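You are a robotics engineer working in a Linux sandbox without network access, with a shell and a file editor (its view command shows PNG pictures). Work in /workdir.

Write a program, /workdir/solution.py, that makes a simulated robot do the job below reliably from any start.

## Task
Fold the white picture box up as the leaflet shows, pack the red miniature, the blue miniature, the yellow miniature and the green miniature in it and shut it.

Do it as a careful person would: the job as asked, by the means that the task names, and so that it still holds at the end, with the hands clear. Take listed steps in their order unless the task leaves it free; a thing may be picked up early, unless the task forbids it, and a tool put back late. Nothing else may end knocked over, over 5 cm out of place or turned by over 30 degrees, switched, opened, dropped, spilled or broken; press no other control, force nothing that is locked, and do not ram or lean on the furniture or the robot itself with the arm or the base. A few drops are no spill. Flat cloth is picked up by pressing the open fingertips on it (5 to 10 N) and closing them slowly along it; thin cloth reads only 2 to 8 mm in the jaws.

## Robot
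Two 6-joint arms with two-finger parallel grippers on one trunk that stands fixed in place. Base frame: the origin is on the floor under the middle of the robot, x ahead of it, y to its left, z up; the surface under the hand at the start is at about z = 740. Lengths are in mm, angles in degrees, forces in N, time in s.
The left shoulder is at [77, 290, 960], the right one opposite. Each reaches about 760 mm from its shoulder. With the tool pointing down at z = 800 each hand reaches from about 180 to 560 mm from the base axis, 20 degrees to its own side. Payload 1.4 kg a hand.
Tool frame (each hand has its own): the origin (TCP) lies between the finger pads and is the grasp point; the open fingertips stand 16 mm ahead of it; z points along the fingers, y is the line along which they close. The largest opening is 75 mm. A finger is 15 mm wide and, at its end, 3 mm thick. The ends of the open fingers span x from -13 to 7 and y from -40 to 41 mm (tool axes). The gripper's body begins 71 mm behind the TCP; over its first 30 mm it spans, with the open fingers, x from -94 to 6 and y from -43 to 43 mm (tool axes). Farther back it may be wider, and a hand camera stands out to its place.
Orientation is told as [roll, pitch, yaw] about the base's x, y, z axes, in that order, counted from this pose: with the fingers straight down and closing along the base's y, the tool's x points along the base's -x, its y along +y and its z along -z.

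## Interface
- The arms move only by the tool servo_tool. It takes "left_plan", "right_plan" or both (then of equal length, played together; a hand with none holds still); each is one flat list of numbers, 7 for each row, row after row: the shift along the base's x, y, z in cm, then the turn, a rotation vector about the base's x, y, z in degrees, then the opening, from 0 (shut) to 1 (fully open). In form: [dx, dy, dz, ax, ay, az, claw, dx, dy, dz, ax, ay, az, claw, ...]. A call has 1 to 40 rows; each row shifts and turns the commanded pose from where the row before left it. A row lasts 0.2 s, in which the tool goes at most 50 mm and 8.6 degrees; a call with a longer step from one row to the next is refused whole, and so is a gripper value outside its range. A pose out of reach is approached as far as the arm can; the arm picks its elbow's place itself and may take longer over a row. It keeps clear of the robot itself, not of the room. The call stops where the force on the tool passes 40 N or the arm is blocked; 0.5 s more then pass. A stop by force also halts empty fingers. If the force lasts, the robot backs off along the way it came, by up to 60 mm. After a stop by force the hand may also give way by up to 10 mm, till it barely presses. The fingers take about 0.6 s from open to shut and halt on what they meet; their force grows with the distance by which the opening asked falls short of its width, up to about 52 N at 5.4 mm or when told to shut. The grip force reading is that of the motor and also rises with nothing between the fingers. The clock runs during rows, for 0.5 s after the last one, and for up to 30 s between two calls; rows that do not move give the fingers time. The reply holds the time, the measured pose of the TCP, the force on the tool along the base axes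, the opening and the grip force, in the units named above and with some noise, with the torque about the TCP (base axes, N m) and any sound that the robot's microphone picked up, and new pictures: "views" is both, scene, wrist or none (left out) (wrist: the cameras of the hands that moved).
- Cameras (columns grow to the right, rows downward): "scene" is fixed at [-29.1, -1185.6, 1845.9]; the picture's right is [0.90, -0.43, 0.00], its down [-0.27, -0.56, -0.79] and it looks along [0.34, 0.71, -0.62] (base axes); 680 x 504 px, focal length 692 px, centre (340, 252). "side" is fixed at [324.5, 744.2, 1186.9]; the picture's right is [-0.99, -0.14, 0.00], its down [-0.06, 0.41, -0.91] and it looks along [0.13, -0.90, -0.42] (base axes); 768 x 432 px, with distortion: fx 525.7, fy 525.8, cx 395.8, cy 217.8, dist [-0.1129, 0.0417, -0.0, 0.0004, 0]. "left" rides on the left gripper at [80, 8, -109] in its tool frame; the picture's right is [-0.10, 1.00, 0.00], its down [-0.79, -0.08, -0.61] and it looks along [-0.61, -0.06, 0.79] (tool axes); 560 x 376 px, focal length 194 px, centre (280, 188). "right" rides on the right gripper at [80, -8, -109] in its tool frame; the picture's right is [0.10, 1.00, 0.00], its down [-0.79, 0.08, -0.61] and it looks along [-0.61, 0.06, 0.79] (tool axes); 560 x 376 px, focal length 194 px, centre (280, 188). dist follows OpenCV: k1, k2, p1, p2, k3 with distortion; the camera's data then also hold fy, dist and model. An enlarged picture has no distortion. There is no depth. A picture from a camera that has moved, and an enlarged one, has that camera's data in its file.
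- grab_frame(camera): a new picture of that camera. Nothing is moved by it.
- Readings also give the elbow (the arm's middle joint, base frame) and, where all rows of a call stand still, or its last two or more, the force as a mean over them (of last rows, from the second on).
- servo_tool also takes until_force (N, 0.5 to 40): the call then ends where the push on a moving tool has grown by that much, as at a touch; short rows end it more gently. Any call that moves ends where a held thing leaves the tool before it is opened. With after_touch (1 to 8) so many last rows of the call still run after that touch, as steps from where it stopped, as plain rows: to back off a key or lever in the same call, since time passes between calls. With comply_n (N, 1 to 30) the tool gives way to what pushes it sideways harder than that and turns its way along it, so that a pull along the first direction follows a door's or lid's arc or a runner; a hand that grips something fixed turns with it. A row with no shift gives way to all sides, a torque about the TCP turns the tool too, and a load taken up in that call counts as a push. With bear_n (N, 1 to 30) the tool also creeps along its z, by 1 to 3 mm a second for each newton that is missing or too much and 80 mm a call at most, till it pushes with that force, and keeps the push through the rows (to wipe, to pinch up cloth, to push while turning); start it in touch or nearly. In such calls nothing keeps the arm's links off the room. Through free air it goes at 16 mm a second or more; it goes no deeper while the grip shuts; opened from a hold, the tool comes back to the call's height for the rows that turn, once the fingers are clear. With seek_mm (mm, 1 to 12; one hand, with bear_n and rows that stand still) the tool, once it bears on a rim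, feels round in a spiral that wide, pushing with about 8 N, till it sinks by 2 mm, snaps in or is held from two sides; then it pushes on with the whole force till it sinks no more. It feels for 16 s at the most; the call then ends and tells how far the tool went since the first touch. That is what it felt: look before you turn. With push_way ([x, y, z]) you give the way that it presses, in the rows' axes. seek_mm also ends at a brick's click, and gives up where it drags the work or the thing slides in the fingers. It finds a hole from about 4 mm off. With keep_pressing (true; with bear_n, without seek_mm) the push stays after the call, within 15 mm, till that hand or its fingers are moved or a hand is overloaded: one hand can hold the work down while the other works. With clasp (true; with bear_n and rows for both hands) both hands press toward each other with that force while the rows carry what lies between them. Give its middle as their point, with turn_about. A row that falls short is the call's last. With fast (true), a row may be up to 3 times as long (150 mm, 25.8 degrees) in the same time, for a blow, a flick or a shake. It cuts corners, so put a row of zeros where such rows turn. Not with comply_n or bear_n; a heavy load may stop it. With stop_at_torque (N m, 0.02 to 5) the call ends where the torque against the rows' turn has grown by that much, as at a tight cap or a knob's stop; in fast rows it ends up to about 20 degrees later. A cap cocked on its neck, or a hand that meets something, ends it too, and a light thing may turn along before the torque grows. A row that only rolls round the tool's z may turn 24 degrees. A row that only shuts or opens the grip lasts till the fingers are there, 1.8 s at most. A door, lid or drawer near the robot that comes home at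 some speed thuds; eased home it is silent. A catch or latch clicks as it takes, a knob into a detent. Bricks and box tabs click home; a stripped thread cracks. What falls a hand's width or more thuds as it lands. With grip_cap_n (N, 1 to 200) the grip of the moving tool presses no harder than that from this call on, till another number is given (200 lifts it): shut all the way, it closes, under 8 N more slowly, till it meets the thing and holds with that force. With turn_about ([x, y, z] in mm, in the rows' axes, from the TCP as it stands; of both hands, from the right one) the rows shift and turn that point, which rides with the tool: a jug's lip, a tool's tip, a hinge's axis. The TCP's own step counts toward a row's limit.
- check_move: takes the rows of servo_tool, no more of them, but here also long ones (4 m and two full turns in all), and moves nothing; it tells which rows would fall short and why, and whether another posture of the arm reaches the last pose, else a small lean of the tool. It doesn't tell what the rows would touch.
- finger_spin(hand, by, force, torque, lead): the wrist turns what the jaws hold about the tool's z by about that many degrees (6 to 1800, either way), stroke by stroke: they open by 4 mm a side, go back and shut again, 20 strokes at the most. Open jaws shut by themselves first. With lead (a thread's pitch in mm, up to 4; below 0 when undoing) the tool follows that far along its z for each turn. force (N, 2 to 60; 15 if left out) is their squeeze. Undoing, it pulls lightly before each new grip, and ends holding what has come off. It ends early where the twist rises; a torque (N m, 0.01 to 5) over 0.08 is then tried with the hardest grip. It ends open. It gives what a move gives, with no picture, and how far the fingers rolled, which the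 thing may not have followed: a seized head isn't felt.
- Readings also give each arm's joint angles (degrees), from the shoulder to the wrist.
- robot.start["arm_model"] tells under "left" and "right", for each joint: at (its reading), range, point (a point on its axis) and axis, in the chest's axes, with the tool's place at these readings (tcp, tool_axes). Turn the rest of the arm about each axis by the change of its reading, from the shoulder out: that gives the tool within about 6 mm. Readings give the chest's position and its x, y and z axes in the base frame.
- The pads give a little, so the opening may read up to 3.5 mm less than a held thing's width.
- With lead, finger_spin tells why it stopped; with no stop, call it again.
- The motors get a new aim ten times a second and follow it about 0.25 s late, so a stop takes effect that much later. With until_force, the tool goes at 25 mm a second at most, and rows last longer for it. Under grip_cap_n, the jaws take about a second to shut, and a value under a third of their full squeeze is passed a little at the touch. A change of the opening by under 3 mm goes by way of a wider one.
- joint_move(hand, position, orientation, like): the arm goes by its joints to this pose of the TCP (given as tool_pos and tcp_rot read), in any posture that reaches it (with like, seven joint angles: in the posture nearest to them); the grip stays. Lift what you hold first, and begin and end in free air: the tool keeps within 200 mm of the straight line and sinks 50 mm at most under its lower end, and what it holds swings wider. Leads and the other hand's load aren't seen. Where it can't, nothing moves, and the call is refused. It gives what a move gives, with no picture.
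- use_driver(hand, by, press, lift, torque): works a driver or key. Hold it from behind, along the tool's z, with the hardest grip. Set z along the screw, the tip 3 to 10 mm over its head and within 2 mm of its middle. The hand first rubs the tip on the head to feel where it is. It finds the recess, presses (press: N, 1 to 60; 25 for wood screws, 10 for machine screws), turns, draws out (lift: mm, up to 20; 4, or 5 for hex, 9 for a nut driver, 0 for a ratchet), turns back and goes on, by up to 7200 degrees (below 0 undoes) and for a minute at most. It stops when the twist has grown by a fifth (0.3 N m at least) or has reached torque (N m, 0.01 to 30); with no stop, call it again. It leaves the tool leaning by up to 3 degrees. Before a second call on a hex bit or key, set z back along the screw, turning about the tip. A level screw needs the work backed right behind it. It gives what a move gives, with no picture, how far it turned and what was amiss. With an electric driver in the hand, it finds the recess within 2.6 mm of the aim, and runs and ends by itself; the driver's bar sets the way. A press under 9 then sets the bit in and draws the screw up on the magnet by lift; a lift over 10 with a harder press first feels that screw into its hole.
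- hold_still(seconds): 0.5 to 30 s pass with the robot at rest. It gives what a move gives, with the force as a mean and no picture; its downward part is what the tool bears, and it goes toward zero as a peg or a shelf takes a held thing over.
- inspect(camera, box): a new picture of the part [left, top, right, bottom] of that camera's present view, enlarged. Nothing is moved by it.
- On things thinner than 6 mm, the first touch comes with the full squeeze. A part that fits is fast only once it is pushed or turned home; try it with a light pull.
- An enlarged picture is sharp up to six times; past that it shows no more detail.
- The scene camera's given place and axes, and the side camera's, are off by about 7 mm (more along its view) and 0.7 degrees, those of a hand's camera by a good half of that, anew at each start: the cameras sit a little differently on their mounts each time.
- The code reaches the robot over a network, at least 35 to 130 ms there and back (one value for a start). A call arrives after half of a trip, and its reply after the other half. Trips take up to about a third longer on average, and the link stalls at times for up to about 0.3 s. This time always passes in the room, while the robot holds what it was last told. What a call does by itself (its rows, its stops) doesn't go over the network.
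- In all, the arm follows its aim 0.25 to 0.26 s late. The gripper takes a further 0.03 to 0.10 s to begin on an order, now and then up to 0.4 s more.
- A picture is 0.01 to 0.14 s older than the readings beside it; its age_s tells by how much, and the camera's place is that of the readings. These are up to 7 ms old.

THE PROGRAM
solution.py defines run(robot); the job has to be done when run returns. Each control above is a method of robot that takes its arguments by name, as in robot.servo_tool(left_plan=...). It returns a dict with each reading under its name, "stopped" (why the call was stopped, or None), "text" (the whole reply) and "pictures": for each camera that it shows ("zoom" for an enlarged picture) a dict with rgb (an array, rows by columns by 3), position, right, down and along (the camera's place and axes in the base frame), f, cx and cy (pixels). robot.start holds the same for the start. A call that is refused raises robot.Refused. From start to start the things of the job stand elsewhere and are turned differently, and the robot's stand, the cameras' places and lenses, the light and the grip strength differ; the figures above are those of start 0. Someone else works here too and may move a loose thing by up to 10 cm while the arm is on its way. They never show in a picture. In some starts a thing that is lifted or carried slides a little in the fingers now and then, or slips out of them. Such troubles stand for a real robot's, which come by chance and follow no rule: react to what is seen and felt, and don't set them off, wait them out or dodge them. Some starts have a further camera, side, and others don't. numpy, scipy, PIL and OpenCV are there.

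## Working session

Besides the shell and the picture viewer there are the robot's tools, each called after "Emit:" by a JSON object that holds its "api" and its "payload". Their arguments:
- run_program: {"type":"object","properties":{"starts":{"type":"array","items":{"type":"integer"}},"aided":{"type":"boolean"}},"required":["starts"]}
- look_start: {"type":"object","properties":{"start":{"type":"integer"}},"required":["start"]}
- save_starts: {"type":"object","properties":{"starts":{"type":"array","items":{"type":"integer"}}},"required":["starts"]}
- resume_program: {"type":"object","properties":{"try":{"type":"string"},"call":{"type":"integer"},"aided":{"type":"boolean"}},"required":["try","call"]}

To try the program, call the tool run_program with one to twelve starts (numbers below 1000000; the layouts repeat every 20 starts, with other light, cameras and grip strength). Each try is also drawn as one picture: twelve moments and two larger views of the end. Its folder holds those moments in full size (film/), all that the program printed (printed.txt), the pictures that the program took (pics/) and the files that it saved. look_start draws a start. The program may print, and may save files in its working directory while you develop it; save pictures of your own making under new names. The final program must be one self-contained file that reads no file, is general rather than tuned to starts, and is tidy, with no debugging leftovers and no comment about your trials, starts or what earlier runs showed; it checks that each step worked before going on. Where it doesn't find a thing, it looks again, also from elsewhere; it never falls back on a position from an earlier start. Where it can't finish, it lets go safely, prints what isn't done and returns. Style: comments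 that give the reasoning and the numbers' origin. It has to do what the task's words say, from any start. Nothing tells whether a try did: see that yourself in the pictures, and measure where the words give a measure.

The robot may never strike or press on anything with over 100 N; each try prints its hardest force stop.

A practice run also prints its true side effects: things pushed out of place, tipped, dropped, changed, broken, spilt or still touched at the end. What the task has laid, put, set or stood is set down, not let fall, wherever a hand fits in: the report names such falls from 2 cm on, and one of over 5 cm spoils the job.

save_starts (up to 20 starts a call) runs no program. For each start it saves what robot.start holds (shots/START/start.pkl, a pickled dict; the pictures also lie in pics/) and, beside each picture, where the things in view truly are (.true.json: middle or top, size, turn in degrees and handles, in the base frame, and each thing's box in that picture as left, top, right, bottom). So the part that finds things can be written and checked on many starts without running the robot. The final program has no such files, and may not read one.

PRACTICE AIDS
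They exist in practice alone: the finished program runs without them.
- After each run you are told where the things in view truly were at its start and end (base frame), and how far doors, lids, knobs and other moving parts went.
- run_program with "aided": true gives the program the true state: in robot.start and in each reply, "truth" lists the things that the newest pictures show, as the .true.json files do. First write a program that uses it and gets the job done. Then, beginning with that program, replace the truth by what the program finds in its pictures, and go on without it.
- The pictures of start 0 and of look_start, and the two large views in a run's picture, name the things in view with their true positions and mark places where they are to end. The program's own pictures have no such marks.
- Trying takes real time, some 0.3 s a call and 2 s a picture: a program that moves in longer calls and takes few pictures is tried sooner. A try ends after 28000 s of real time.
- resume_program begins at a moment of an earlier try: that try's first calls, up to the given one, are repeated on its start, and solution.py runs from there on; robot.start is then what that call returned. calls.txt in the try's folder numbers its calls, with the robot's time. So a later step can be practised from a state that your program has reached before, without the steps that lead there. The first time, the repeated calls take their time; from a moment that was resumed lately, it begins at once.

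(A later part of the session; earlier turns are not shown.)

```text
truly, parts that move: white picture box right back ear turns from 90 (shut) to 0 (open) degrees: 0 at the start, -6.5 to 150.5 on the way, 89.9 at the end; white picture box right side turns from 90 (shut) to 0 (open) degrees: 0 at the start, 0 to 138.6 on the way, 89.4 at the end; white picture box back wall turns from 90 (shut) to 0 (open) degrees: -0 at the start, -0.1 to 90.6 on the way, 87.2 at the end; white picture box right lid wing turns from 90 (shut) to 0 (open) degrees: 0 at the start, -0.1 to 147.8 on the way, 87.2 at the end; white picture box lid turns from 90 (shut) to 0 (open) degrees: 0 at the start, -1.8 to 94.9 on the way, 94.8 at the end; white picture box right front ear turns from 90 (shut) to 0 (open) degrees: 0 at the start, -6.3 to 149.8 on the way, 89.5 at the end; white picture box front wall turns from 90 (shut) to 0 (open) degrees: -0 at the start, -0.7 to 90.8 on the way, 89.2 at the end; white picture box left back ear turns from 90 (shut) to 0 (open) degrees: 0 at the start, -23.1 to 147.1 on the way, 89.8 at the end

start 43: the program ran to its end; ended at 1093 s after 595 calls; force stops 0; side effects: none; picture: runs/075_start43/film.png
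truly, at the start (base frame, mm): white picture box middle [338.0, -65.0, 741.0], turned -155.0 degrees; red miniature middle [576.0, -104.0, 754.0], turned 94.0 degrees; white picture box inside top [338.0, -66.0, 743.0], turned -155.0 degrees; blue miniature middle [574.0, -22.0, 754.0], turned 89.0 degrees; yellow miniature middle [572.0, 60.0, 754.0], turned 92.0 degrees; green miniature middle [570.0, 142.0, 754.0], turned 88.0 degrees; white picture box inner wall middle [270.0, 82.0, 741.0], turned to 0.0 degrees (shut 90.0, open 0.0); white picture box wall top middle [279.0, 62.0, 741.0], turned to 0.0 degrees (shut 90.0, open 0.0); white picture box front wall middle [289.0, 41.0, 741.0], turned to -0.0 degrees (shut 90.0, open 0.0); white picture box left front ear middle [389.0, 89.0, 741.0], turned to 0.0 degrees (shut 90.0, open 0.0); white picture box right side middle [237.0, -111.0, 741.0], turned to 0.0 degrees (shut 90.0, open 0.0); white picture box right front ear middle [188.0, -5.0, 741.0], turned to 0.0 degrees (shut 90.0, open 0.0); white picture box left side middle [438.0, -18.0, 741.0], turned to 0.0 degrees (shut 90.0, open 0.0); white picture box right back ear middle [285.0, -216.0, 741.0], turned to 0.0 degrees (shut 90.0, open 0.0); white picture box back wall middle [386.0, -170.0, 741.0], turned to -0.0 degrees (shut 90.0, open 0.0); drying board middle [573.0, 19.0, 743.0], turned 91.0 degrees
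truly, at the end (base frame, mm): white picture box middle [354.0, -3.0, 741.0], turned 172.0 degrees; red miniature middle [576.0, -104.0, 754.0], turned 94.0 degrees; white picture box inside top [354.0, -5.0, 743.0], turned 172.0 degrees; blue miniature middle [574.0, -22.0, 754.0], turned 89.0 degrees; yellow miniature middle [572.0, 60.0, 754.0], turned 92.0 degrees; green miniature middle [570.0, 142.0, 754.0], turned 88.0 degrees; white picture box inner wall middle [376.0, 147.0, 770.0], turned to 5.3 degrees (shut 90.0, open 0.0); white picture box left back ear middle [412.0, -106.0, 764.0], turned to 89.8 degrees (shut 90.0, open 0.0); white picture box right front ear middle [298.0, 103.0, 765.0], turned to 81.9 degrees (shut 90.0, open 0.0); white picture box left front ear middle [438.0, 81.0, 764.0], turned to 84.9 degrees (shut 90.0, open 0.0); white picture box wall top middle [374.0, 132.0, 753.0], turned to 32.4 degrees (shut 90.0, open 0.0); white picture box front wall middle [371.0, 111.0, 746.0], turned to 13.1 degrees (shut 90.0, open 0.0); white picture box back wall middle [337.0, -118.0, 741.0], turned to 0.0 degrees (shut 90.0, open 0.0); white picture box right back ear middle [268.0, -87.0, 764.0], turned to 85.2 degrees (shut 90.0, open 0.0); white picture box lid middle [321.0, -228.0, 741.0], turned to -0.0 degrees (shut 90.0, open 0.0); white picture box left lid wing middle [422.0, -246.0, 742.0], turned to 0.3 degrees (shut 90.0, open 0.0)
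truly, parts that move: white picture box inner wall turns from 90 (shut) to 0 (open) degrees: 0 at the start, 0 to 19.4 on the way, 5.3 at the end; white picture box wall top turns from 90 (shut) to 0 (open) degrees: 0 at the start, -0.3 to 87 on the way, 32.4 at the end; white picture box front wall turns from 90 (shut) to 0 (open) degrees: -0 at the start, -0.1 to 90.9 on the way, 13.1 at the end; white picture box left front ear turns from 90 (shut) to 0 (open) degrees: 0 at the start, -9.3 to 145.4 on the way, 84.9 at the end; white picture box right side turns from 90 (shut) to 0 (open) degrees: 0 at the start, 0 to 135.3 on the way, 80.4 at the end; white picture box right front ear turns from 90 (shut) to 0 (open) degrees: 0 at the start, -2 to 152.1 on the way, 81.9 at the end; white picture box left side turns from 90 (shut) to 0 (open) degrees: 0 at the start, 0 to 138.7 on the way, 81.2 at the end; white picture box right back ear turns from 90 (shut) to 0 (open) degrees: 0 at the start, -2 to 144.5 on the way, 85.2 at the end

start 44: the program ran to its end; ended at 949 s after 473 calls; force stops 2, the hardest at 41 N; side effects: none; picture: runs/075_start44/film.png
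truly, at the start (base frame, mm): white picture box middle [328.0, 4.0, 741.0], turned 170.0 degrees; red miniature middle [573.0, -113.0, 754.0], turned 85.0 degrees; white picture box inside top [327.0, 3.0, 743.0], turned 170.0 degrees; blue miniature middle [585.0, -31.0, 754.0], turned 80.0 degrees; yellow miniature middle [596.0, 50.0, 754.0], turned 83.0 degrees; green miniature middle [607.0, 131.0, 754.0], turned 79.0 degrees; white picture box back wall middle [308.0, -110.0, 741.0], turned to -0.0 degrees (shut 90.0, open 0.0); white picture box lid middle [289.0, -220.0, 741.0], turned to 0.0 degrees (shut 90.0, open 0.0); white picture box inner wall middle [355.0, 164.0, 741.0], turned to 0.0 degrees (shut 90.0, open 0.0); white picture box wall top middle [351.0, 142.0, 741.0], turned to 0.0 degrees (shut 90.0, open 0.0); white picture box right front ear middle [238.0, 139.0, 741.0], turned to 0.0 degrees (shut 90.0, open 0.0); white picture box front wall middle [347.0, 119.0, 741.0], turned to -0.0 degrees (shut 90.0, open 0.0); white picture box right back ear middle [199.0, -91.0, 741.0], turned to 0.0 degrees (shut 90.0, open 0.0); white picture box right lid wing middle [188.0, -205.0, 741.0], turned to 0.0 degrees (shut 90.0, open 0.0); white picture box left back ear middle [417.0, -128.0, 741.0], turned to 0.0 degrees (shut 90.0, open 0.0); white picture box left lid wing middle [389.0, -239.0, 741.0], turned to 0.0 degrees (shut 90.0, open 0.0)
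truly, at the end (base frame, mm): white picture box middle [383.0, 137.0, 741.0], turned -178.0 degrees; red miniature middle [421.0, 97.0, 751.0], turned 94.0 degrees; white picture box inside top [383.0, 135.0, 743.0], turned -178.0 degrees; blue miniature middle [340.0, 94.0, 751.0], turned 95.0 degrees; yellow miniature middle [417.0, 172.0, 751.0], turned 89.0 degrees; green miniature middle [337.0, 165.0, 751.0], turned 90.0 degrees; white picture box lid flap middle [391.0, -101.0, 910.0], turned to 65.8 degrees (shut 90.0, open 0.0); white picture box lid middle [390.0, -53.0, 824.0], turned to 38.8 degrees (shut 90.0, open 0.0); white picture box right lid wing middle [301.0, -46.0, 835.0], turned to 86.4 degrees (shut 90.0, open 0.0); white picture box left lid wing middle [477.0, -40.0, 835.0], turned to 85.7 degrees (shut 90.0, open 0.0); white picture box wall top middle [379.0, 230.0, 781.0], turned to 86.6 degrees (shut 90.0, open 0.0); white picture box right side middle [291.0, 133.0, 761.0], turned to 88.6 degrees (shut 90.0, open 0.0); white picture box left side middle [475.0, 140.0, 761.0], turned to 88.6 degrees (shut 90.0, open 0.0); white picture box right back ear middle [316.0, 41.0, 761.0], turned to 90.7 degrees (shut 90.0, open 0.0); white picture box inner wall middle [380.0, 226.0, 762.0], turned to 92.4 degrees (shut 90.0, open 0.0); white picture box left back ear middle [456.0, 45.0, 761.0], turned to 88.0 degrees (shut 90.0, open 0.0)
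truly, parts that move: white picture box back wall turns from 90 (shut) to 0 (open) degrees: -0 at the start, -1.8 to 51 on the way, 25.6 at the end; white picture box lid turns from 90 (shut) to 0 (open) degrees: 0 at the start, -0.3 to 77.8 on the way, 38.8 at the end; white picture box inner wall turns from 90 (shut) to 0 (open) degrees: 0 at the start, 0 to 109.5 on the way, 92.4 at the end; white picture box wall top turns from 90 (shut) to 0 (open) degrees: 0 at the start, -0.5 to 97.6 on the way, 86.6 at the end; white picture box right front ear turns from 90 (shut) to 0 (open) degrees: 0 at the start, -3.1 to 150.6 on the way, 89.5 at the end; white picture box front wall turns from 90 (shut) to 0 (open) degrees: -0 at the start, -0 to 90.8 on the way, 89.2 at the end; white picture box right back ear turns from 90 (shut) to 0 (open) degrees: 0 at the start, -3.1 to 152.1 on the way, 90.7 at the end; white picture box right lid wing turns from 90 (shut) to 0 (open) degrees: 0 at the start, 0 to 148.6 on the way, 86.4 at the end

start 45: the program ran to its end; ended at 579 s after 293 calls; force stops 0; side effects: none; picture: runs/075_start45/film.png
truly, at the start (base frame, mm): white picture box middle [312.0, 2.0, 741.0], turned -174.0 degrees; red miniature middle [540.0, 29.0, 754.0], turned -92.0 degrees; white picture box inside top [312.0, 1.0, 743.0], turned -174.0 degrees; blue miniature middle [533.0, -53.0, 754.0], turned -97.0 degrees; yellow miniature middle [526.0, -135.0, 754.0], turned -94.0 degrees; green miniature middle [519.0, -216.0, 754.0], turned -98.0 degrees; white picture box lid middle [336.0, -224.0, 741.0], turned to 0.0 degrees (shut 90.0, open 0.0); white picture box right lid wing middle [235.0, -237.0, 741.0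], turned to 0.0 degrees (shut 90.0, open 0.0); white picture box back wall middle [324.0, -113.0, 741.0], turned to -0.0 degrees (shut 90.0, open 0.0); white picture box left lid wing middle [438.0, -215.0, 741.0], turned to 0.0 degrees (shut 90.0, open 0.0); white picture box lid flap middle [348.0, -330.0, 741.0], turned to 0.0 degrees (shut 90.0, open 0.0); white picture box right back ear middle [214.0, -124.0, 741.0], turned to 0.0 degrees (shut 90.0, open 0.0); white picture box left back ear middle [434.0, -101.0, 741.0], turned to 0.0 degrees (shut 90.0, open 0.0); white picture box front wall middle [299.0, 118.0, 741.0], turned to -0.0 degrees (shut 90.0, open 0.0); white picture box wall top middle [297.0, 141.0, 741.0], turned to 0.0 degrees (shut 90.0, open 0.0); white picture box right front ear middle [189.0, 107.0, 741.0], turned to 0.0 degrees (shut 90.0, open 0.0)
truly, at the end (base frame, mm): white picture box middle [277.0, -42.0, 742.0], turned 128.0 degrees; red miniature middle [541.0, 29.0, 754.0], turned -92.0 degrees; white picture box inside top [275.0, -43.0, 743.0], turned 128.0 degrees; blue miniature middle [534.0, -53.0, 754.0], turned -97.0 degrees; yellow miniature middle [527.0, -135.0, 754.0], turned -94.0 degrees; green miniature middle [520.0, -217.0, 754.0], turned -98.0 degrees; white picture box inner wall middle [382.0, 40.0, 790.0], turned to 9.7 degrees (shut 90.0, open 0.0); white picture box wall top middle [379.0, 38.0, 768.0], turned to 33.2 degrees (shut 90.0, open 0.0); white picture box right front ear middle [307.0, 71.0, 764.0], turned to 89.8 degrees (shut 90.0, open 0.0); white picture box front wall middle [365.0, 27.0, 753.0], turned to 36.0 degrees (shut 90.0, open 0.0); white picture box left front ear middle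 [394.0, -39.0, 764.0], turned to 87.3 degrees (shut 90.0, open 0.0); white picture box right side middle [219.0, 32.0, 761.0], turned to 82.5 degrees (shut 90.0, open 0.0); white picture box left back ear middle [246.0, -157.0, 764.0], turned to 87.2 degrees (shut 90.0, open 0.0); white picture box left lid wing middle [158.0, -264.0, 742.0], turned to 0.4 degrees (shut 90.0, open 0.0); white picture box left side middle [334.0, -116.0, 761.0], turned to 81.9 degrees (shut 90.0, open 0.0); white picture box right back ear middle [159.0, -42.0, 764.0], turned to 90.7 degrees (shut 90.0, open 0.0)
truly, parts that move: white picture box lid turns from 90 (shut) to 0 (open) degrees: 0 at the start, -0.3 to 0.1 on the way, 0.1 at the end; white picture box right lid wing turns from 90 (shut) to 0 (open) degrees: 0 at the start, 0 to 13 on the way, 1.3 at the end; white picture box back wall turns from 90 (shut) to 0 (open) degrees: -0 at the start, -0.9 to 4.3 on the way, -0 at the end; white picture box left lid wing turns from 90 (shut) to 0 (open) degrees: 0 at the start, 0 to 0.4 on the way, 0.4 at the end; white picture box lid flap turns from 90 (shut) to 0 (open) degrees: 0 at the start, 0 to 0 on the way, 0 at the end; white picture box right back ear turns from 90 (shut) to 0 (open) degrees: 0 at the start, -8.1 to 152.7 on the way, 90.7 at the end; white picture box left back ear turns from 90 (shut) to 0 (open) degrees: 0 at the start, -12.7 to 147.2 on the way, 87.2 at the end; white picture box front wall turns from 90 (shut) to 0 (open) degrees: -0 at the start, -0.2 to 91.9 on the way, 36 at the end

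start 46: the program ran to its end; ended at 887 s after 421 calls; force stops 0; side effects: none; picture: runs/075_start46/film.png
truly, at the start (base frame, mm): white picture box middle [389.0, -27.0, 741.0], turned 176.0 degrees; red miniature middle [576.0, 225.0, 754.0], turned -88.0 degrees; white picture box inside top [389.0, -28.0, 743.0], turned 176.0 degrees; blue miniature middle [575.0, 143.0, 754.0], turned -93.0 degrees; yellow miniature middle [573.0, 61.0, 754.0], turned -90.0 degrees; green miniature middle [572.0, -21.0, 754.0], turned -94.0 degrees; white picture box right back ear middle [271.0, -135.0, 741.0], turned to 0.0 degrees (shut 90.0, open 0.0); white picture box inner wall middle [399.0, 135.0, 741.0], turned to 0.0 degrees (shut 90.0, open 0.0); white picture box back wall middle [382.0, -143.0, 741.0], turned to -0.0 degrees (shut 90.0, open 0.0); white picture box wall top middle [398.0, 112.0, 741.0], turned to 0.0 degrees (shut 90.0, open 0.0); white picture box front wall middle [396.0, 89.0, 741.0], turned to -0.0 degrees (shut 90.0, open 0.0); white picture box right side middle [278.0, -20.0, 741.0], turned to 0.0 degrees (shut 90.0, open 0.0); white picture box right front ear middle [286.0, 98.0, 741.0], turned to 0.0 degrees (shut 90.0, open 0.0); white picture box right lid wing middle [273.0, -250.0, 741.0], turned to 0.0 degrees (shut 90.0, open 0.0); white picture box lid middle [375.0, -253.0, 741.0], turned to 0.0 degrees (shut 90.0, open 0.0); white picture box left front ear middle [507.0, 83.0, 741.0], turned to 0.0 degrees (shut 90.0, open 0.0)
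truly, at the end (base frame, mm): white picture box middle [367.0, 26.0, 741.0], turned 179.0 degrees; red miniature middle [576.0, 225.0, 754.0], turned -88.0 degrees; white picture box inside top [367.0, 25.0, 743.0], turned 179.0 degrees; blue miniature middle [575.0, 143.0, 754.0], turned -93.0 degrees; yellow miniature middle [573.0, 61.0, 754.0], turned -90.0 degrees; green miniature middle [572.0, -21.0, 754.0], turned -94.0 degrees; white picture box left front ear middle [473.0, 140.0, 758.0], turned to -12.9 degrees (shut 90.0, open 0.0); white picture box inner wall middle [371.0, 169.0, 778.0], turned to 2.6 degrees (shut 90.0, open 0.0); white picture box wall top middle [371.0, 161.0, 757.0], turned to 49.2 degrees (shut 90.0, open 0.0); white picture box front wall middle [370.0, 142.0, 748.0], turned to 17.8 degrees (shut 90.0, open 0.0); white picture box left side middle [465.0, 24.0, 760.0], turned to 70.3 degrees (shut 90.0, open 0.0); white picture box right front ear middle [296.0, 128.0, 766.0], turned to 73.8 degrees (shut 90.0, open 0.0); drying board middle [574.0, 102.0, 743.0], turned -91.0 degrees; white picture box right side middle [271.0, 29.0, 761.0], turned to 76.7 degrees (shut 90.0, open 0.0); white picture box left back ear middle [462.0, -92.0, 760.0], turned to 1.6 degrees (shut 90.0, open 0.0); white picture box back wall middle [364.0, -90.0, 743.0], turned to 3.0 degrees (shut 90.0, open 0.0)
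truly, parts that move: white picture box right back ear turns from 90 (shut) to 0 (open) degrees: 0 at the start, -6.5 to 154.5 on the way, 92 at the end; white picture box inner wall turns from 90 (shut) to 0 (open) degrees: 0 at the start, 0 to 13.9 on the way, 2.6 at the end; white picture box back wall turns from 90 (shut) to 0 (open) degrees: -0 at the start, -0.1 to 19.3 on the way, 3 at the end; white picture box wall top turns from 90 (shut) to 0 (open) degrees: 0 at the start, -0.4 to 101.8 on the way, 49.2 at the end; white picture box front wall turns from 90 (shut) to 0 (open) degrees: -0 at the start, -0.3 to 90.9 on the way, 17.8 at the end; white picture box right side turns from 90 (shut) to 0 (open) degrees: 0 at the start, 0 to 138.6 on the way, 76.7 at the end; white picture box right front ear turns from 90 (shut) to 0 (open) degrees: 0 at the start, -6.3 to 152.4 on the way, 73.8 at the end; white picture box right lid wing turns from 90 (shut) to 0 (open) degrees: 0 at the start, 0 to 6.7 on the way, 0.9 at the end

start 47: the program ran to its end; ended at 872 s after 424 calls; force stops 1, the hardest at 40 N; side effects: none; picture: runs/075_start47/film.png
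truly, at the start (base frame, mm): white picture box middle [286.0, -27.0, 741.0], turned 175.0 degrees; red miniature middle [535.0, -43.0, 754.0], turned 85.0 degrees; white picture box inside top [286.0, -28.0, 743.0], turned 175.0 degrees; blue miniature middle [546.0, 39.0, 754.0], turned 80.0 degrees; yellow miniature middle [557.0, 120.0, 754.0], turned 83.0 degrees; green miniature middle [568.0, 201.0, 754.0], turned 79.0 degrees; white picture box inner wall middle [300.0, 134.0, 741.0], turned to 0.0 degrees (shut 90.0, open 0.0); white picture box wall top middle [298.0, 112.0, 741.0], turned to 0.0 degrees (shut 90.0, open 0.0); white picture box left front ear middle [407.0, 80.0, 741.0], turned to 0.0 degrees (shut 90.0, open 0.0); white picture box front wall middle [296.0, 89.0, 741.0], turned to -0.0 degrees (shut 90.0, open 0.0); white picture box back wall middle [275.0, -143.0, 741.0], turned to -0.0 degrees (shut 90.0, open 0.0); white picture box right side middle [175.0, -17.0, 741.0], turned to 0.0 degrees (shut 90.0, open 0.0); white picture box right back ear middle [165.0, -132.0, 741.0], turned to 0.0 degrees (shut 90.0, open 0.0); white picture box left side middle [396.0, -37.0, 741.0], turned to 0.0 degrees (shut 90.0, open 0.0); white picture box left back ear middle [386.0, -152.0, 741.0], turned to 0.0 degrees (shut 90.0, open 0.0); drying board middle [551.0, 79.0, 743.0], turned 82.0 degrees
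truly, at the end (base frame, mm): white picture box middle [368.0, 52.0, 741.0], turned -179.0 degrees; red miniature middle [405.0, 17.0, 751.0], turned 95.0 degrees; white picture box inside top [368.0, 50.0, 743.0], turned -179.0 degrees; blue miniature middle [326.0, 14.0, 751.0], turned 91.0 degrees; yellow miniature middle [404.0, 86.0, 751.0], turned 90.0 degrees; green miniature middle [325.0, 83.0, 751.0], turned 92.0 degrees; white picture box wall top middle [366.0, 146.0, 781.0], turned to 86.9 degrees (shut 90.0, open 0.0); white picture box inner wall middle [366.0, 142.0, 762.0], turned to 92.0 degrees (shut 90.0, open 0.0); white picture box front wall middle [366.0, 149.0, 761.0], turned to 89.2 degrees (shut 90.0, open 0.0); white picture box lid flap middle [366.0, 137.0, 759.0], turned to 84.4 degrees (shut 90.0, open 0.0); white picture box back wall middle [370.0, -46.0, 761.0], turned to 87.0 degrees (shut 90.0, open 0.0); white picture box lid middle [368.0, 45.0, 777.0], turned to 95.1 degrees (shut 90.0, open 0.0); white picture box right front ear middle [298.0, 144.0, 761.0], turned to 89.5 degrees (shut 90.0, open 0.0); white picture box left front ear middle [433.0, 147.0, 761.0], turned to 89.5 degrees (shut 90.0, open 0.0); white picture box left back ear middle [439.0, -40.0, 761.0], turned to 89.5 degrees (shut 90.0, open 0.0); white picture box right lid wing middle [280.0, 45.0, 762.0], turned to 87.2 degrees (shut 90.0, open 0.0)
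truly, parts that move: white picture box inner wall turns from 90 (shut) to 0 (open) degrees: 0 at the start, 0 to 109.8 on the way, 92 at the end; white picture box wall top turns from 90 (shut) to 0 (open) degrees: 0 at the start, -0.4 to 97.8 on the way, 86.9 at the end; white picture box left front ear turns from 90 (shut) to 0 (open) degrees: 0 at the start, -14.8 to 146.6 on the way, 89.5 at the end; white picture box front wall turns from 90 (shut) to 0 (open) degrees: -0 at the start, -0.1 to 90.8 on the way, 89.2 at the end; white picture box back wall turns from 90 (shut) to 0 (open) degrees: -0 at the start, -1.7 to 87 on the way, 87 at the end; white picture box right side turns from 90 (shut) to 0 (open) degrees: 0 at the start, 0 to 139.4 on the way, 89.5 at the end; white picture box right back ear turns from 90 (shut) to 0 (open) degrees: 0 at the start, -7.6 to 152.5 on the way, 89.5 at the end; white picture box left side turns from 90 (shut) to 0 (open) degrees: 0 at the start, 0 to 141.3 on the way, 89.5 at the end

start 48: the program ran to its end; ended at 832 s after 399 calls; force stops 1, the hardest at 40 N; side effects: none; picture: runs/075_start48/film.png
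truly, at the start (base frame, mm): white picture box middle [324.0, 77.0, 741.0], turned 173.0 degrees; red miniature middle [538.0, 143.0, 754.0], turned -87.0 degrees; white picture box inside top [324.0, 76.0, 743.0], turned 173.0 degrees; blue miniature middle [538.0, 61.0, 754.0], turned -92.0 degrees; yellow miniature middle [538.0, -21.0, 754.0], turned -89.0 degrees; green miniature middle [538.0, -103.0, 754.0], turned -93.0 degrees; white picture box front wall middle [338.0, 193.0, 741.0], turned to -0.0 degrees (shut 90.0, open 0.0); white picture box lid middle [298.0, -148.0, 741.0], turned to 0.0 degrees (shut 90.0, open 0.0); white picture box wall top middle [341.0, 215.0, 741.0], turned to 0.0 degrees (shut 90.0, open 0.0); white picture box inner wall middle [344.0, 238.0, 741.0], turned to 0.0 degrees (shut 90.0, open 0.0); white picture box back wall middle [311.0, -38.0, 741.0], turned to -0.0 degrees (shut 90.0, open 0.0); white picture box left front ear middle [448.0, 181.0, 741.0], turned to 0.0 degrees (shut 90.0, open 0.0); white picture box left lid wing middle [398.0, -163.0, 741.0], turned to 0.0 degrees (shut 90.0, open 0.0); white picture box right lid wing middle [196.0, -139.0, 741.0], turned to 0.0 degrees (shut 90.0, open 0.0); white picture box left back ear middle [421.0, -51.0, 741.0], turned to 0.0 degrees (shut 90.0, open 0.0); white picture box right front ear middle [228.0, 207.0, 741.0], turned to 0.0 degrees (shut 90.0, open 0.0)
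truly, at the end (base frame, mm): white picture box middle [369.0, 7.0, 741.0], turned 180.0 degrees; red miniature middle [408.0, -28.0, 751.0], turned -89.0 degrees; white picture box inside top [369.0, 6.0, 743.0], turned 180.0 degrees; blue miniature middle [327.0, -28.0, 751.0], turned -88.0 degrees; yellow miniature middle [407.0, 35.0, 751.0], turned -88.0 degrees; green miniature middle [331.0, 35.0, 751.0], turned -88.0 degrees; white picture box wall top middle [369.0, 101.0, 781.0], turned to 88.2 degrees (shut 90.0, open 0.0); white picture box inner wall middle [369.0, 97.0, 762.0], turned to 90.8 degrees (shut 90.0, open 0.0); white picture box front wall middle [369.0, 104.0, 761.0], turned to 89.2 degrees (shut 90.0, open 0.0); white picture box lid flap middle [369.0, 92.0, 759.0], turned to 84.5 degrees (shut 90.0, open 0.0); white picture box back wall middle [368.0, -90.0, 761.0], turned to 87.1 degrees (shut 90.0, open 0.0); white picture box lid middle [369.0, 0.0, 777.0], turned to 95.0 degrees (shut 90.0, open 0.0); white picture box left front ear middle [436.0, 100.0, 761.0], turned to 89.5 degrees (shut 90.0, open 0.0); white picture box right front ear middle [301.0, 101.0, 761.0], turned to 89.5 degrees (shut 90.0, open 0.0); white picture box left back ear middle [438.0, -86.0, 761.0], turned to 89.6 degrees (shut 90.0, open 0.0); white picture box right back ear middle [299.0, -86.0, 761.0], turned to 89.6 degrees (shut 90.0, open 0.0)
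truly, parts that move: white picture box front wall turns from 90 (shut) to 0 (open) degrees: -0 at the start, -0.2 to 90.8 on the way, 89.2 at the end; white picture box lid turns from 90 (shut) to 0 (open) degrees: 0 at the start, -1.9 to 95.1 on the way, 95 at the end; white picture box wall top turns from 90 (shut) to 0 (open) degrees: 0 at the start, -0.3 to 97.6 on the way, 88.2 at the end; white picture box inner wall turns from 90 (shut) to 0 (open) degrees: 0 at the start, 0 to 110.5 on the way, 90.8 at the end; white picture box back wall turns from 90 (shut) to 0 (open) degrees: -0 at the start, -0.1 to 90.6 on the way, 87.1 at the end; white picture box left front ear turns from 90 (shut) to 0 (open) degrees: 0 at the start, -15.1 to 146.5 on the way, 89.5 at the end; white picture box left lid wing turns from 90 (shut) to 0 (open) degrees: 0 at the start, -1.4 to 146.7 on the way, 87.1 at the end; white picture box right lid wing turns from 90 (shut) to 0 (open) degrees: 0 at the start, 0 to 149.1 on the way, 88.5 at the end

start 49: the program ran to its end; ended at 810 s after 519 calls; force stops 1, the hardest at 40 N; side effects: none; picture: runs/075_start49/film.png
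truly, at the start (base frame, mm): white picture box middle [303.0, 6.0, 741.0], turned 178.0 degrees; red miniature middle [537.0, 141.0, 754.0], turned -91.0 degrees; white picture box inside top [303.0, 4.0, 743.0], turned 178.0 degrees; blue miniature middle [532.0, 59.0, 754.0], turned -96.0 degrees; yellow miniature middle [526.0, -22.0, 754.0], turned -93.0 degrees; green miniature middle [521.0, -104.0, 754.0], turned -97.0 degrees; white picture box left lid wing middle [398.0, -227.0, 741.0], turned to 0.0 degrees (shut 90.0, open 0.0); white picture box inner wall middle [308.0, 167.0, 741.0], turned to 0.0 degrees (shut 90.0, open 0.0); white picture box wall top middle [307.0, 145.0, 741.0], turned to 0.0 degrees (shut 90.0, open 0.0); white picture box left back ear middle [410.0, -113.0, 741.0], turned to 0.0 degrees (shut 90.0, open 0.0); white picture box front wall middle [306.0, 122.0, 741.0], turned to -0.0 degrees (shut 90.0, open 0.0); white picture box lid middle [296.0, -221.0, 741.0], turned to 0.0 degrees (shut 90.0, open 0.0); white picture box left front ear middle [417.0, 120.0, 741.0], turned to 0.0 degrees (shut 90.0, open 0.0); white picture box back wall middle [299.0, -110.0, 741.0], turned to -0.0 degrees (shut 90.0, open 0.0); white picture box lid flap middle [293.0, -328.0, 741.0], turned to 0.0 degrees (shut 90.0, open 0.0); white picture box right lid wing middle [194.0, -221.0, 741.0], turned to 0.0 degrees (shut 90.0, open 0.0)
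truly, at the end (base frame, mm): white picture box middle [362.0, 3.0, 742.0], turned 174.0 degrees; red miniature middle [542.0, 141.0, 754.0], turned -88.0 degrees; white picture box inside top [361.0, 2.0, 743.0], turned 174.0 degrees; blue miniature middle [546.0, 60.0, 754.0], turned -91.0 degrees; yellow miniature middle [537.0, -23.0, 754.0], turned -91.0 degrees; green miniature middle [558.0, -112.0, 754.0], turned -113.0 degrees; white picture box left front ear middle [471.0, 110.0, 761.0], turned to -13.3 degrees (shut 90.0, open 0.0); white picture box left side middle [453.0, -6.0, 761.0], turned to 88.5 degrees (shut 90.0, open 0.0); drying board middle [541.0, 18.0, 743.0], turned -91.0 degrees; white picture box front wall middle [374.0, 119.0, 742.0], turned to 0.0 degrees (shut 90.0, open 0.0); white picture box wall top middle [376.0, 142.0, 741.0], turned to 0.0 degrees (shut 90.0, open 0.0); white picture box inner wall middle [378.0, 164.0, 741.0], turned to 0.0 degrees (shut 90.0, open 0.0); white picture box left back ear middle [446.0, -121.0, 761.0], turned to -13.6 degrees (shut 90.0, open 0.0); white picture box right front ear middle [264.0, 132.0, 742.0], turned to 0.4 degrees (shut 90.0, open 0.0); white picture box back wall middle [350.0, -112.0, 742.0], turned to -0.2 degrees (shut 90.0, open 0.0); white picture box right side middle [251.0, 15.0, 742.0], turned to 0.2 degrees (shut 90.0, open 0.0)
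truly, parts that move: white picture box left lid wing turns from 90 (shut) to 0 (open) degrees: 0 at the start, 0 to 0.5 on the way, 0.5 at the end; white picture box inner wall turns from 90 (shut) to 0 (open) degrees: 0 at the start, 0 to 0 on the way, 0 at the end; white picture box wall top turns from 90 (shut) to 0 (open) degrees: 0 at the start, 0 to 0 on the way, 0 at the end; white picture box left back ear turns from 90 (shut) to 0 (open) degrees: 0 at the start, -29.1 to 2.4 on the way, -13.6 at the end; white picture box front wall turns from 90 (shut) to 0 (open) degrees: -0 at the start, -0 to 0.8 on the way, 0 at the end; white picture box lid turns from 90 (shut) to 0 (open) degrees: 0 at the start, -0.3 to 0.3 on the way, 0.2 at the end; white picture box left front ear turns from 90 (shut) to 0 (open) degrees: 0 at the start, -28.4 to 1.4 on the way, -13.3 at the end; white picture box back wall turns from 90 (shut) to 0 (open) degrees: -0 at the start, -0.3 to 0.4 on the way, -0.2 at the end

start 50: the program ran to its end; ended at 951 s after 474 calls; force stops 0; side effects: none; picture: runs/075_start50/film.png
truly, at the start (base frame, mm): white picture box middle [325.0, 48.0, 741.0], turned -176.0 degrees; red miniature middle [558.0, -174.0, 754.0], turned 102.0 degrees; white picture box inside top [325.0, 46.0, 743.0], turned -176.0 degrees; blue miniature middle [546.0, -93.0, 754.0], turned 97.0 degrees; yellow miniature middle [534.0, -12.0, 754.0], turned 100.0 degrees; green miniature middle [522.0, 69.0, 754.0], turned 96.0 degrees; white picture box right side middle [214.0, 39.0, 741.0], turned to 0.0 degrees (shut 90.0, open 0.0); white picture box right front ear middle [205.0, 156.0, 741.0], turned to 0.0 degrees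 (shut 90.0, open 0.0); white picture box front wall middle [316.0, 164.0, 741.0], turned to -0.0 degrees (shut 90.0, open 0.0); white picture box wall top middle [314.0, 186.0, 741.0], turned to 0.0 degrees (shut 90.0, open 0.0); white picture box inner wall middle [312.0, 209.0, 741.0], turned to 0.0 degrees (shut 90.0, open 0.0); white picture box right back ear middle [223.0, -76.0, 741.0], turned to 0.0 degrees (shut 90.0, open 0.0); white picture box back wall middle [334.0, -68.0, 741.0], turned to -0.0 degrees (shut 90.0, open 0.0); white picture box left side middle [435.0, 56.0, 741.0], turned to 0.0 degrees (shut 90.0, open 0.0); white picture box left front ear middle [426.0, 173.0, 741.0], turned to 0.0 degrees (shut 90.0, open 0.0); white picture box lid flap middle [351.0, -285.0, 741.0], turned to 0.0 degrees (shut 90.0, open 0.0)
truly, at the end (base frame, mm): white picture box middle [368.0, 4.0, 741.0], turned -179.0 degrees; red miniature middle [407.0, -27.0, 751.0], turned 91.0 degrees; white picture box inside top [368.0, 2.0, 743.0], turned -179.0 degrees; blue miniature middle [327.0, -32.0, 751.0], turned 92.0 degrees; yellow miniature middle [403.0, 37.0, 751.0], turned 92.0 degrees; green miniature middle [324.0, 38.0, 751.0], turned 91.0 degrees; white picture box wall top middle [366.0, 97.0, 781.0], turned to 87.3 degrees (shut 90.0, open 0.0); white picture box inner wall middle [366.0, 94.0, 762.0], turned to 91.7 degrees (shut 90.0, open 0.0); white picture box front wall middle [366.0, 101.0, 761.0], turned to 89.2 degrees (shut 90.0, open 0.0); white picture box lid flap middle [366.0, 89.0, 759.0], turned to 84.4 degrees (shut 90.0, open 0.0); white picture box back wall middle [370.0, -94.0, 761.0], turned to 87.0 degrees (shut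 90.0, open 0.0); white picture box lid middle [368.0, -3.0, 777.0], turned to 95.1 degrees (shut 90.0, open 0.0); white picture box left front ear middle [433.0, 99.0, 761.0], turned to 89.5 degrees (shut 90.0, open 0.0); white picture box right front ear middle [298.0, 96.0, 761.0], turned to 89.5 degrees (shut 90.0, open 0.0); white picture box left back ear middle [439.0, -88.0, 761.0], turned to 89.5 degrees (shut 90.0, open 0.0); white picture box left lid wing middle [456.0, 1.0, 762.0], turned to 87.9 degrees (shut 90.0, open 0.0)
truly, parts that move: white picture box right side turns from 90 (shut) to 0 (open) degrees: 0 at the start, 0 to 135.6 on the way, 89.5 at the end; white picture box right front ear turns from 90 (shut) to 0 (open) degrees: 0 at the start, -1.7 to 150.6 on the way, 89.5 at the end; white picture box front wall turns from 90 (shut) to 0 (open) degrees: -0 at the start, -0.2 to 90.8 on the way, 89.2 at the end; white picture box wall top turns from 90 (shut) to 0 (open) degrees: 0 at the start, -0.3 to 97.4 on the way, 87.3 at the end; white picture box inner wall turns from 90 (shut) to 0 (open) degrees: 0 at the start, 0 to 103.4 on the way, 91.7 at the end; white picture box right back ear turns from 90 (shut) to 0 (open) degrees: 0 at the start, -1.8 to 154.5 on the way, 89.5 at the end; white picture box back wall turns from 90 (shut) to 0 (open) degrees: -0 at the start, -1.8 to 90.6 on the way, 87 at the end; white picture box left side turns from 90 (shut) to 0 (open) degrees: 0 at the start, 0 to 139.4 on the way, 89.5 at the end

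start 51: the program ran to its end; ended at 805 s after 409 calls; force stops 1, the hardest at 40 N; side effects: flat box is still touched; flat box back is still touched; picture: runs/075_start51/film.png
truly, at the start (base frame, mm): white picture box middle [357.0, 63.0, 741.0], turned -174.0 degrees; red miniature middle [579.0, 160.0, 754.0], turned -89.0 degrees; white picture box inside top [357.0, 61.0, 743.0], turned -174.0 degrees; blue miniature middle [576.0, 78.0, 754.0], turned -94.0 degrees; yellow miniature middle [574.0, -4.0, 754.0], turned -91.0 degrees; green miniature middle [571.0, -86.0, 754.0], turned -95.0 degrees; white picture box right back ear middle [260.0, -64.0, 741.0], turned to 0.0 degrees (shut 90.0, open 0.0); white picture box front wall middle [344.0, 179.0, 741.0], turned to -0.0 degrees (shut 90.0, open 0.0); white picture box wall top middle [342.0, 201.0, 741.0], turned to 0.0 degrees (shut 90.0, open 0.0); white picture box inner wall middle [339.0, 224.0, 741.0], turned to 0.0 degrees (shut 90.0, open 0.0); white picture box right front ear middle [234.0, 167.0, 741.0], turned to 0.0 degrees (shut 90.0, open 0.0); white picture box right lid wing middle [281.0, -177.0, 741.0], turned to 0.0 degrees (shut 90.0, open 0.0); white picture box back wall middle [370.0, -53.0, 741.0], turned to -0.0 degrees (shut 90.0, open 0.0); white picture box right side middle [247.0, 51.0, 741.0], turned to 0.0 degrees (shut 90.0, open 0.0); white picture box lid middle [382.0, -163.0, 741.0], turned to 0.0 degrees (shut 90.0, open 0.0); white picture box left front ear middle [454.0, 192.0, 741.0], turned to 0.0 degrees (shut 90.0, open 0.0)
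truly, at the end (base frame, mm): white picture box middle [394.0, 304.0, 741.0], turned 176.0 degrees; red miniature middle [579.0, 160.0, 754.0], turned -89.0 degrees; white picture box inside top [394.0, 303.0, 743.0], turned 176.0 degrees; blue miniature middle [576.0, 78.0, 754.0], turned -94.0 degrees; yellow miniature middle [574.0, -4.0, 754.0], turned -91.0 degrees; green miniature middle [571.0, -86.0, 754.0], turned -95.0 degrees; white picture box back wall middle [386.0, 188.0, 744.0], turned to 7.7 degrees (shut 90.0, open 0.0); white picture box left back ear middle [457.0, 205.0, 762.0], turned to 87.0 degrees (shut 90.0, open 0.0); white picture box right back ear middle [316.0, 217.0, 764.0], turned to 90.4 degrees (shut 90.0, open 0.0); white picture box lid middle [379.0, 103.0, 810.0], turned to 36.0 degrees (shut 90.0, open 0.0); white picture box left side middle [487.0, 297.0, 761.0], turned to 86.8 degrees (shut 90.0, open 0.0); white picture box right side middle [300.0, 311.0, 761.0], turned to 82.4 degrees (shut 90.0, open 0.0); white picture box left lid wing middle [481.0, 94.0, 812.0], turned to 0.1 degrees (shut 90.0, open 0.0); white picture box right lid wing middle [278.0, 109.0, 812.0], turned to 1.0 degrees (shut 90.0, open 0.0); white picture box left front ear middle [469.0, 394.0, 762.0], turned to 85.8 degrees (shut 90.0, open 0.0); white picture box right front ear middle [331.0, 405.0, 764.0], turned to 83.9 degrees (shut 90.0, open 0.0)
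truly, parts that move: white picture box right back ear turns from 90 (shut) to 0 (open) degrees: 0 at the start, -6.7 to 153.7 on the way, 90.4 at the end; white picture box front wall turns from 90 (shut) to 0 (open) degrees: -0 at the start, -1.7 to 91 on the way, 18.6 at the end; white picture box wall top turns from 90 (shut) to 0 (open) degrees: 0 at the start, -0.3 to 88.3 on the way, 34.3 at the end; white picture box inner wall turns from 90 (shut) to 0 (open) degrees: 0 at the start, 0 to 16.5 on the way, 3.8 at the end; white picture box right front ear turns from 90 (shut) to 0 (open) degrees: 0 at the start, -6.5 to 148 on the way, 83.9 at the end; white picture box right lid wing turns from 90 (shut) to 0 (open) degrees: 0 at the start, 0 to 10.1 on the way, 1 at the end; white picture box back wall turns from 90 (shut) to 0 (open) degrees: -0 at the start, -0.2 to 21.6 on the way, 7.7 at the end; white picture box right side turns from 90 (shut) to 0 (open) degrees: 0 at the start, 0 to 138.8 on the way, 82.4 at the end
```

```bash
cd /workdir; ./sum 075
```

```text
40 last ('fold_near_side', '206') | far_s189 | stops 0 OOR 1 ERR 2
     #161'the blank does not slide into place'; #161'left joints [29. 29. 65. 89. 91. 31.]'; #162'left joints [29. 29. 65. 89. 91. 31.]'; #162'left joints [29. 29. 65. 89. 91. 31.]'; #162'left joints [29. 29. 65. 89. 91. 31.]'; #162'left joints [29. 29. 65. 89. 91. 31.]'; 'enough'
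41 last ('fold_far_side', '17') |  | stops 1 OOR 0 ERR 7
     #110'the box is not to be seen'; #117'the box is not to be seen'; #122'the box is not to be seen'; #127'the box is not to be seen'; #132'the box is not to be seen'; #137'the box is not to be seen'; 'enough'
42 last ('shut', '834') | far_s159 near_124 ears131 front91 raise50 near_69 far_w47 flap41 pack105 | stops 1 OOR 2 ERR 31
     #311'no posture for [365.  14. 986.]'
43 last ('fold_front', '422') | far_s165 near_111 ears129 | stops 0 OOR 6 ERR 42
     #280'the box is not to be seen'; #306'the tabs are not in their slots'; #383'the tabs are not in their slots'; #451'the tabs are not in their slots'; #526'the tabs are not in their slots'; #595'the tabs are not in their slots'; 'enough'
44 last ('shut', '874') | far_s221 near_111 ears130 front91 raise44 near_68 far_w53 flap39 pack100 | stops 2 OOR 0 ERR 3
     #350'no posture for [365.  14. 986.]'
45 last ('fold_front', '389') | far_s162 near_81 ears130 | stops 0 OOR 1 ERR 12
     #245'the box is not to be seen'; #273'the tabs are not in their slots'; #278'no posture for [416. -55. 810.]'; #283'no posture for [416. -55. 810.]'; #288'no posture for [416. -55. 810.]'; #293'no posture for [416. -55. 810.]'; 'enough'
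46 last ('fold_front', '612') | far_s190 near_80 ears325 | stops 1 OOR 3 ERR 44
     #205'the ear+ stands at 64 degrees'; #322'the inner wall does not roll over'; #333'the near side is not in the fingers'; #345'the box has moved'; #405'the box has moved'; #421'the box is not to be seen'; 'enough'
47 last ('shut', '820') | far_s189 near_81 ears130 front91 raise49 near_70 far_w47 flap39 pack107 | stops 1 OOR 0 ERR 6
     #302'no posture for [365.  16. 986.]'
48 last ('shut', '790') | far_s139 near_84 ears133 front103 raise50 near_71 far_w47 flap41 pack105 | stops 1 OOR 0 ERR 17
     #284'no posture for [365.  14. 986.]'
49 last ('fold_near_side', '514') | far_s498 | stops 1 OOR 0 ERR 65
     #276'the side+ stands at 13 degrees'; #359'the blank does not slide into place'; #399'the blank does not slide into place'; #439'the blank does not slide into place'; #479'the blank does not slide into place'; #519'the blank does not slide into place'; 'enough'
50 last ('shut', '896') | far_s215 near_118 ears133 front107 raise49 near_66 far_w47 flap35 pack109 | stops 0 OOR 0 ERR 9
51 last ('raise_lid', '586') | far_s142 near_80 ears130 front217 | stops 1 OOR 4 ERR 33
     #255'the tabs are not in their slots'; #330'the front wall is not in the fingers'; #357'the box is not to be seen'; #368'the front wall is not in the fingers'; #377'the front wall is not in the fingers'; #409'the lid does not stay up'; 'enough'
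```

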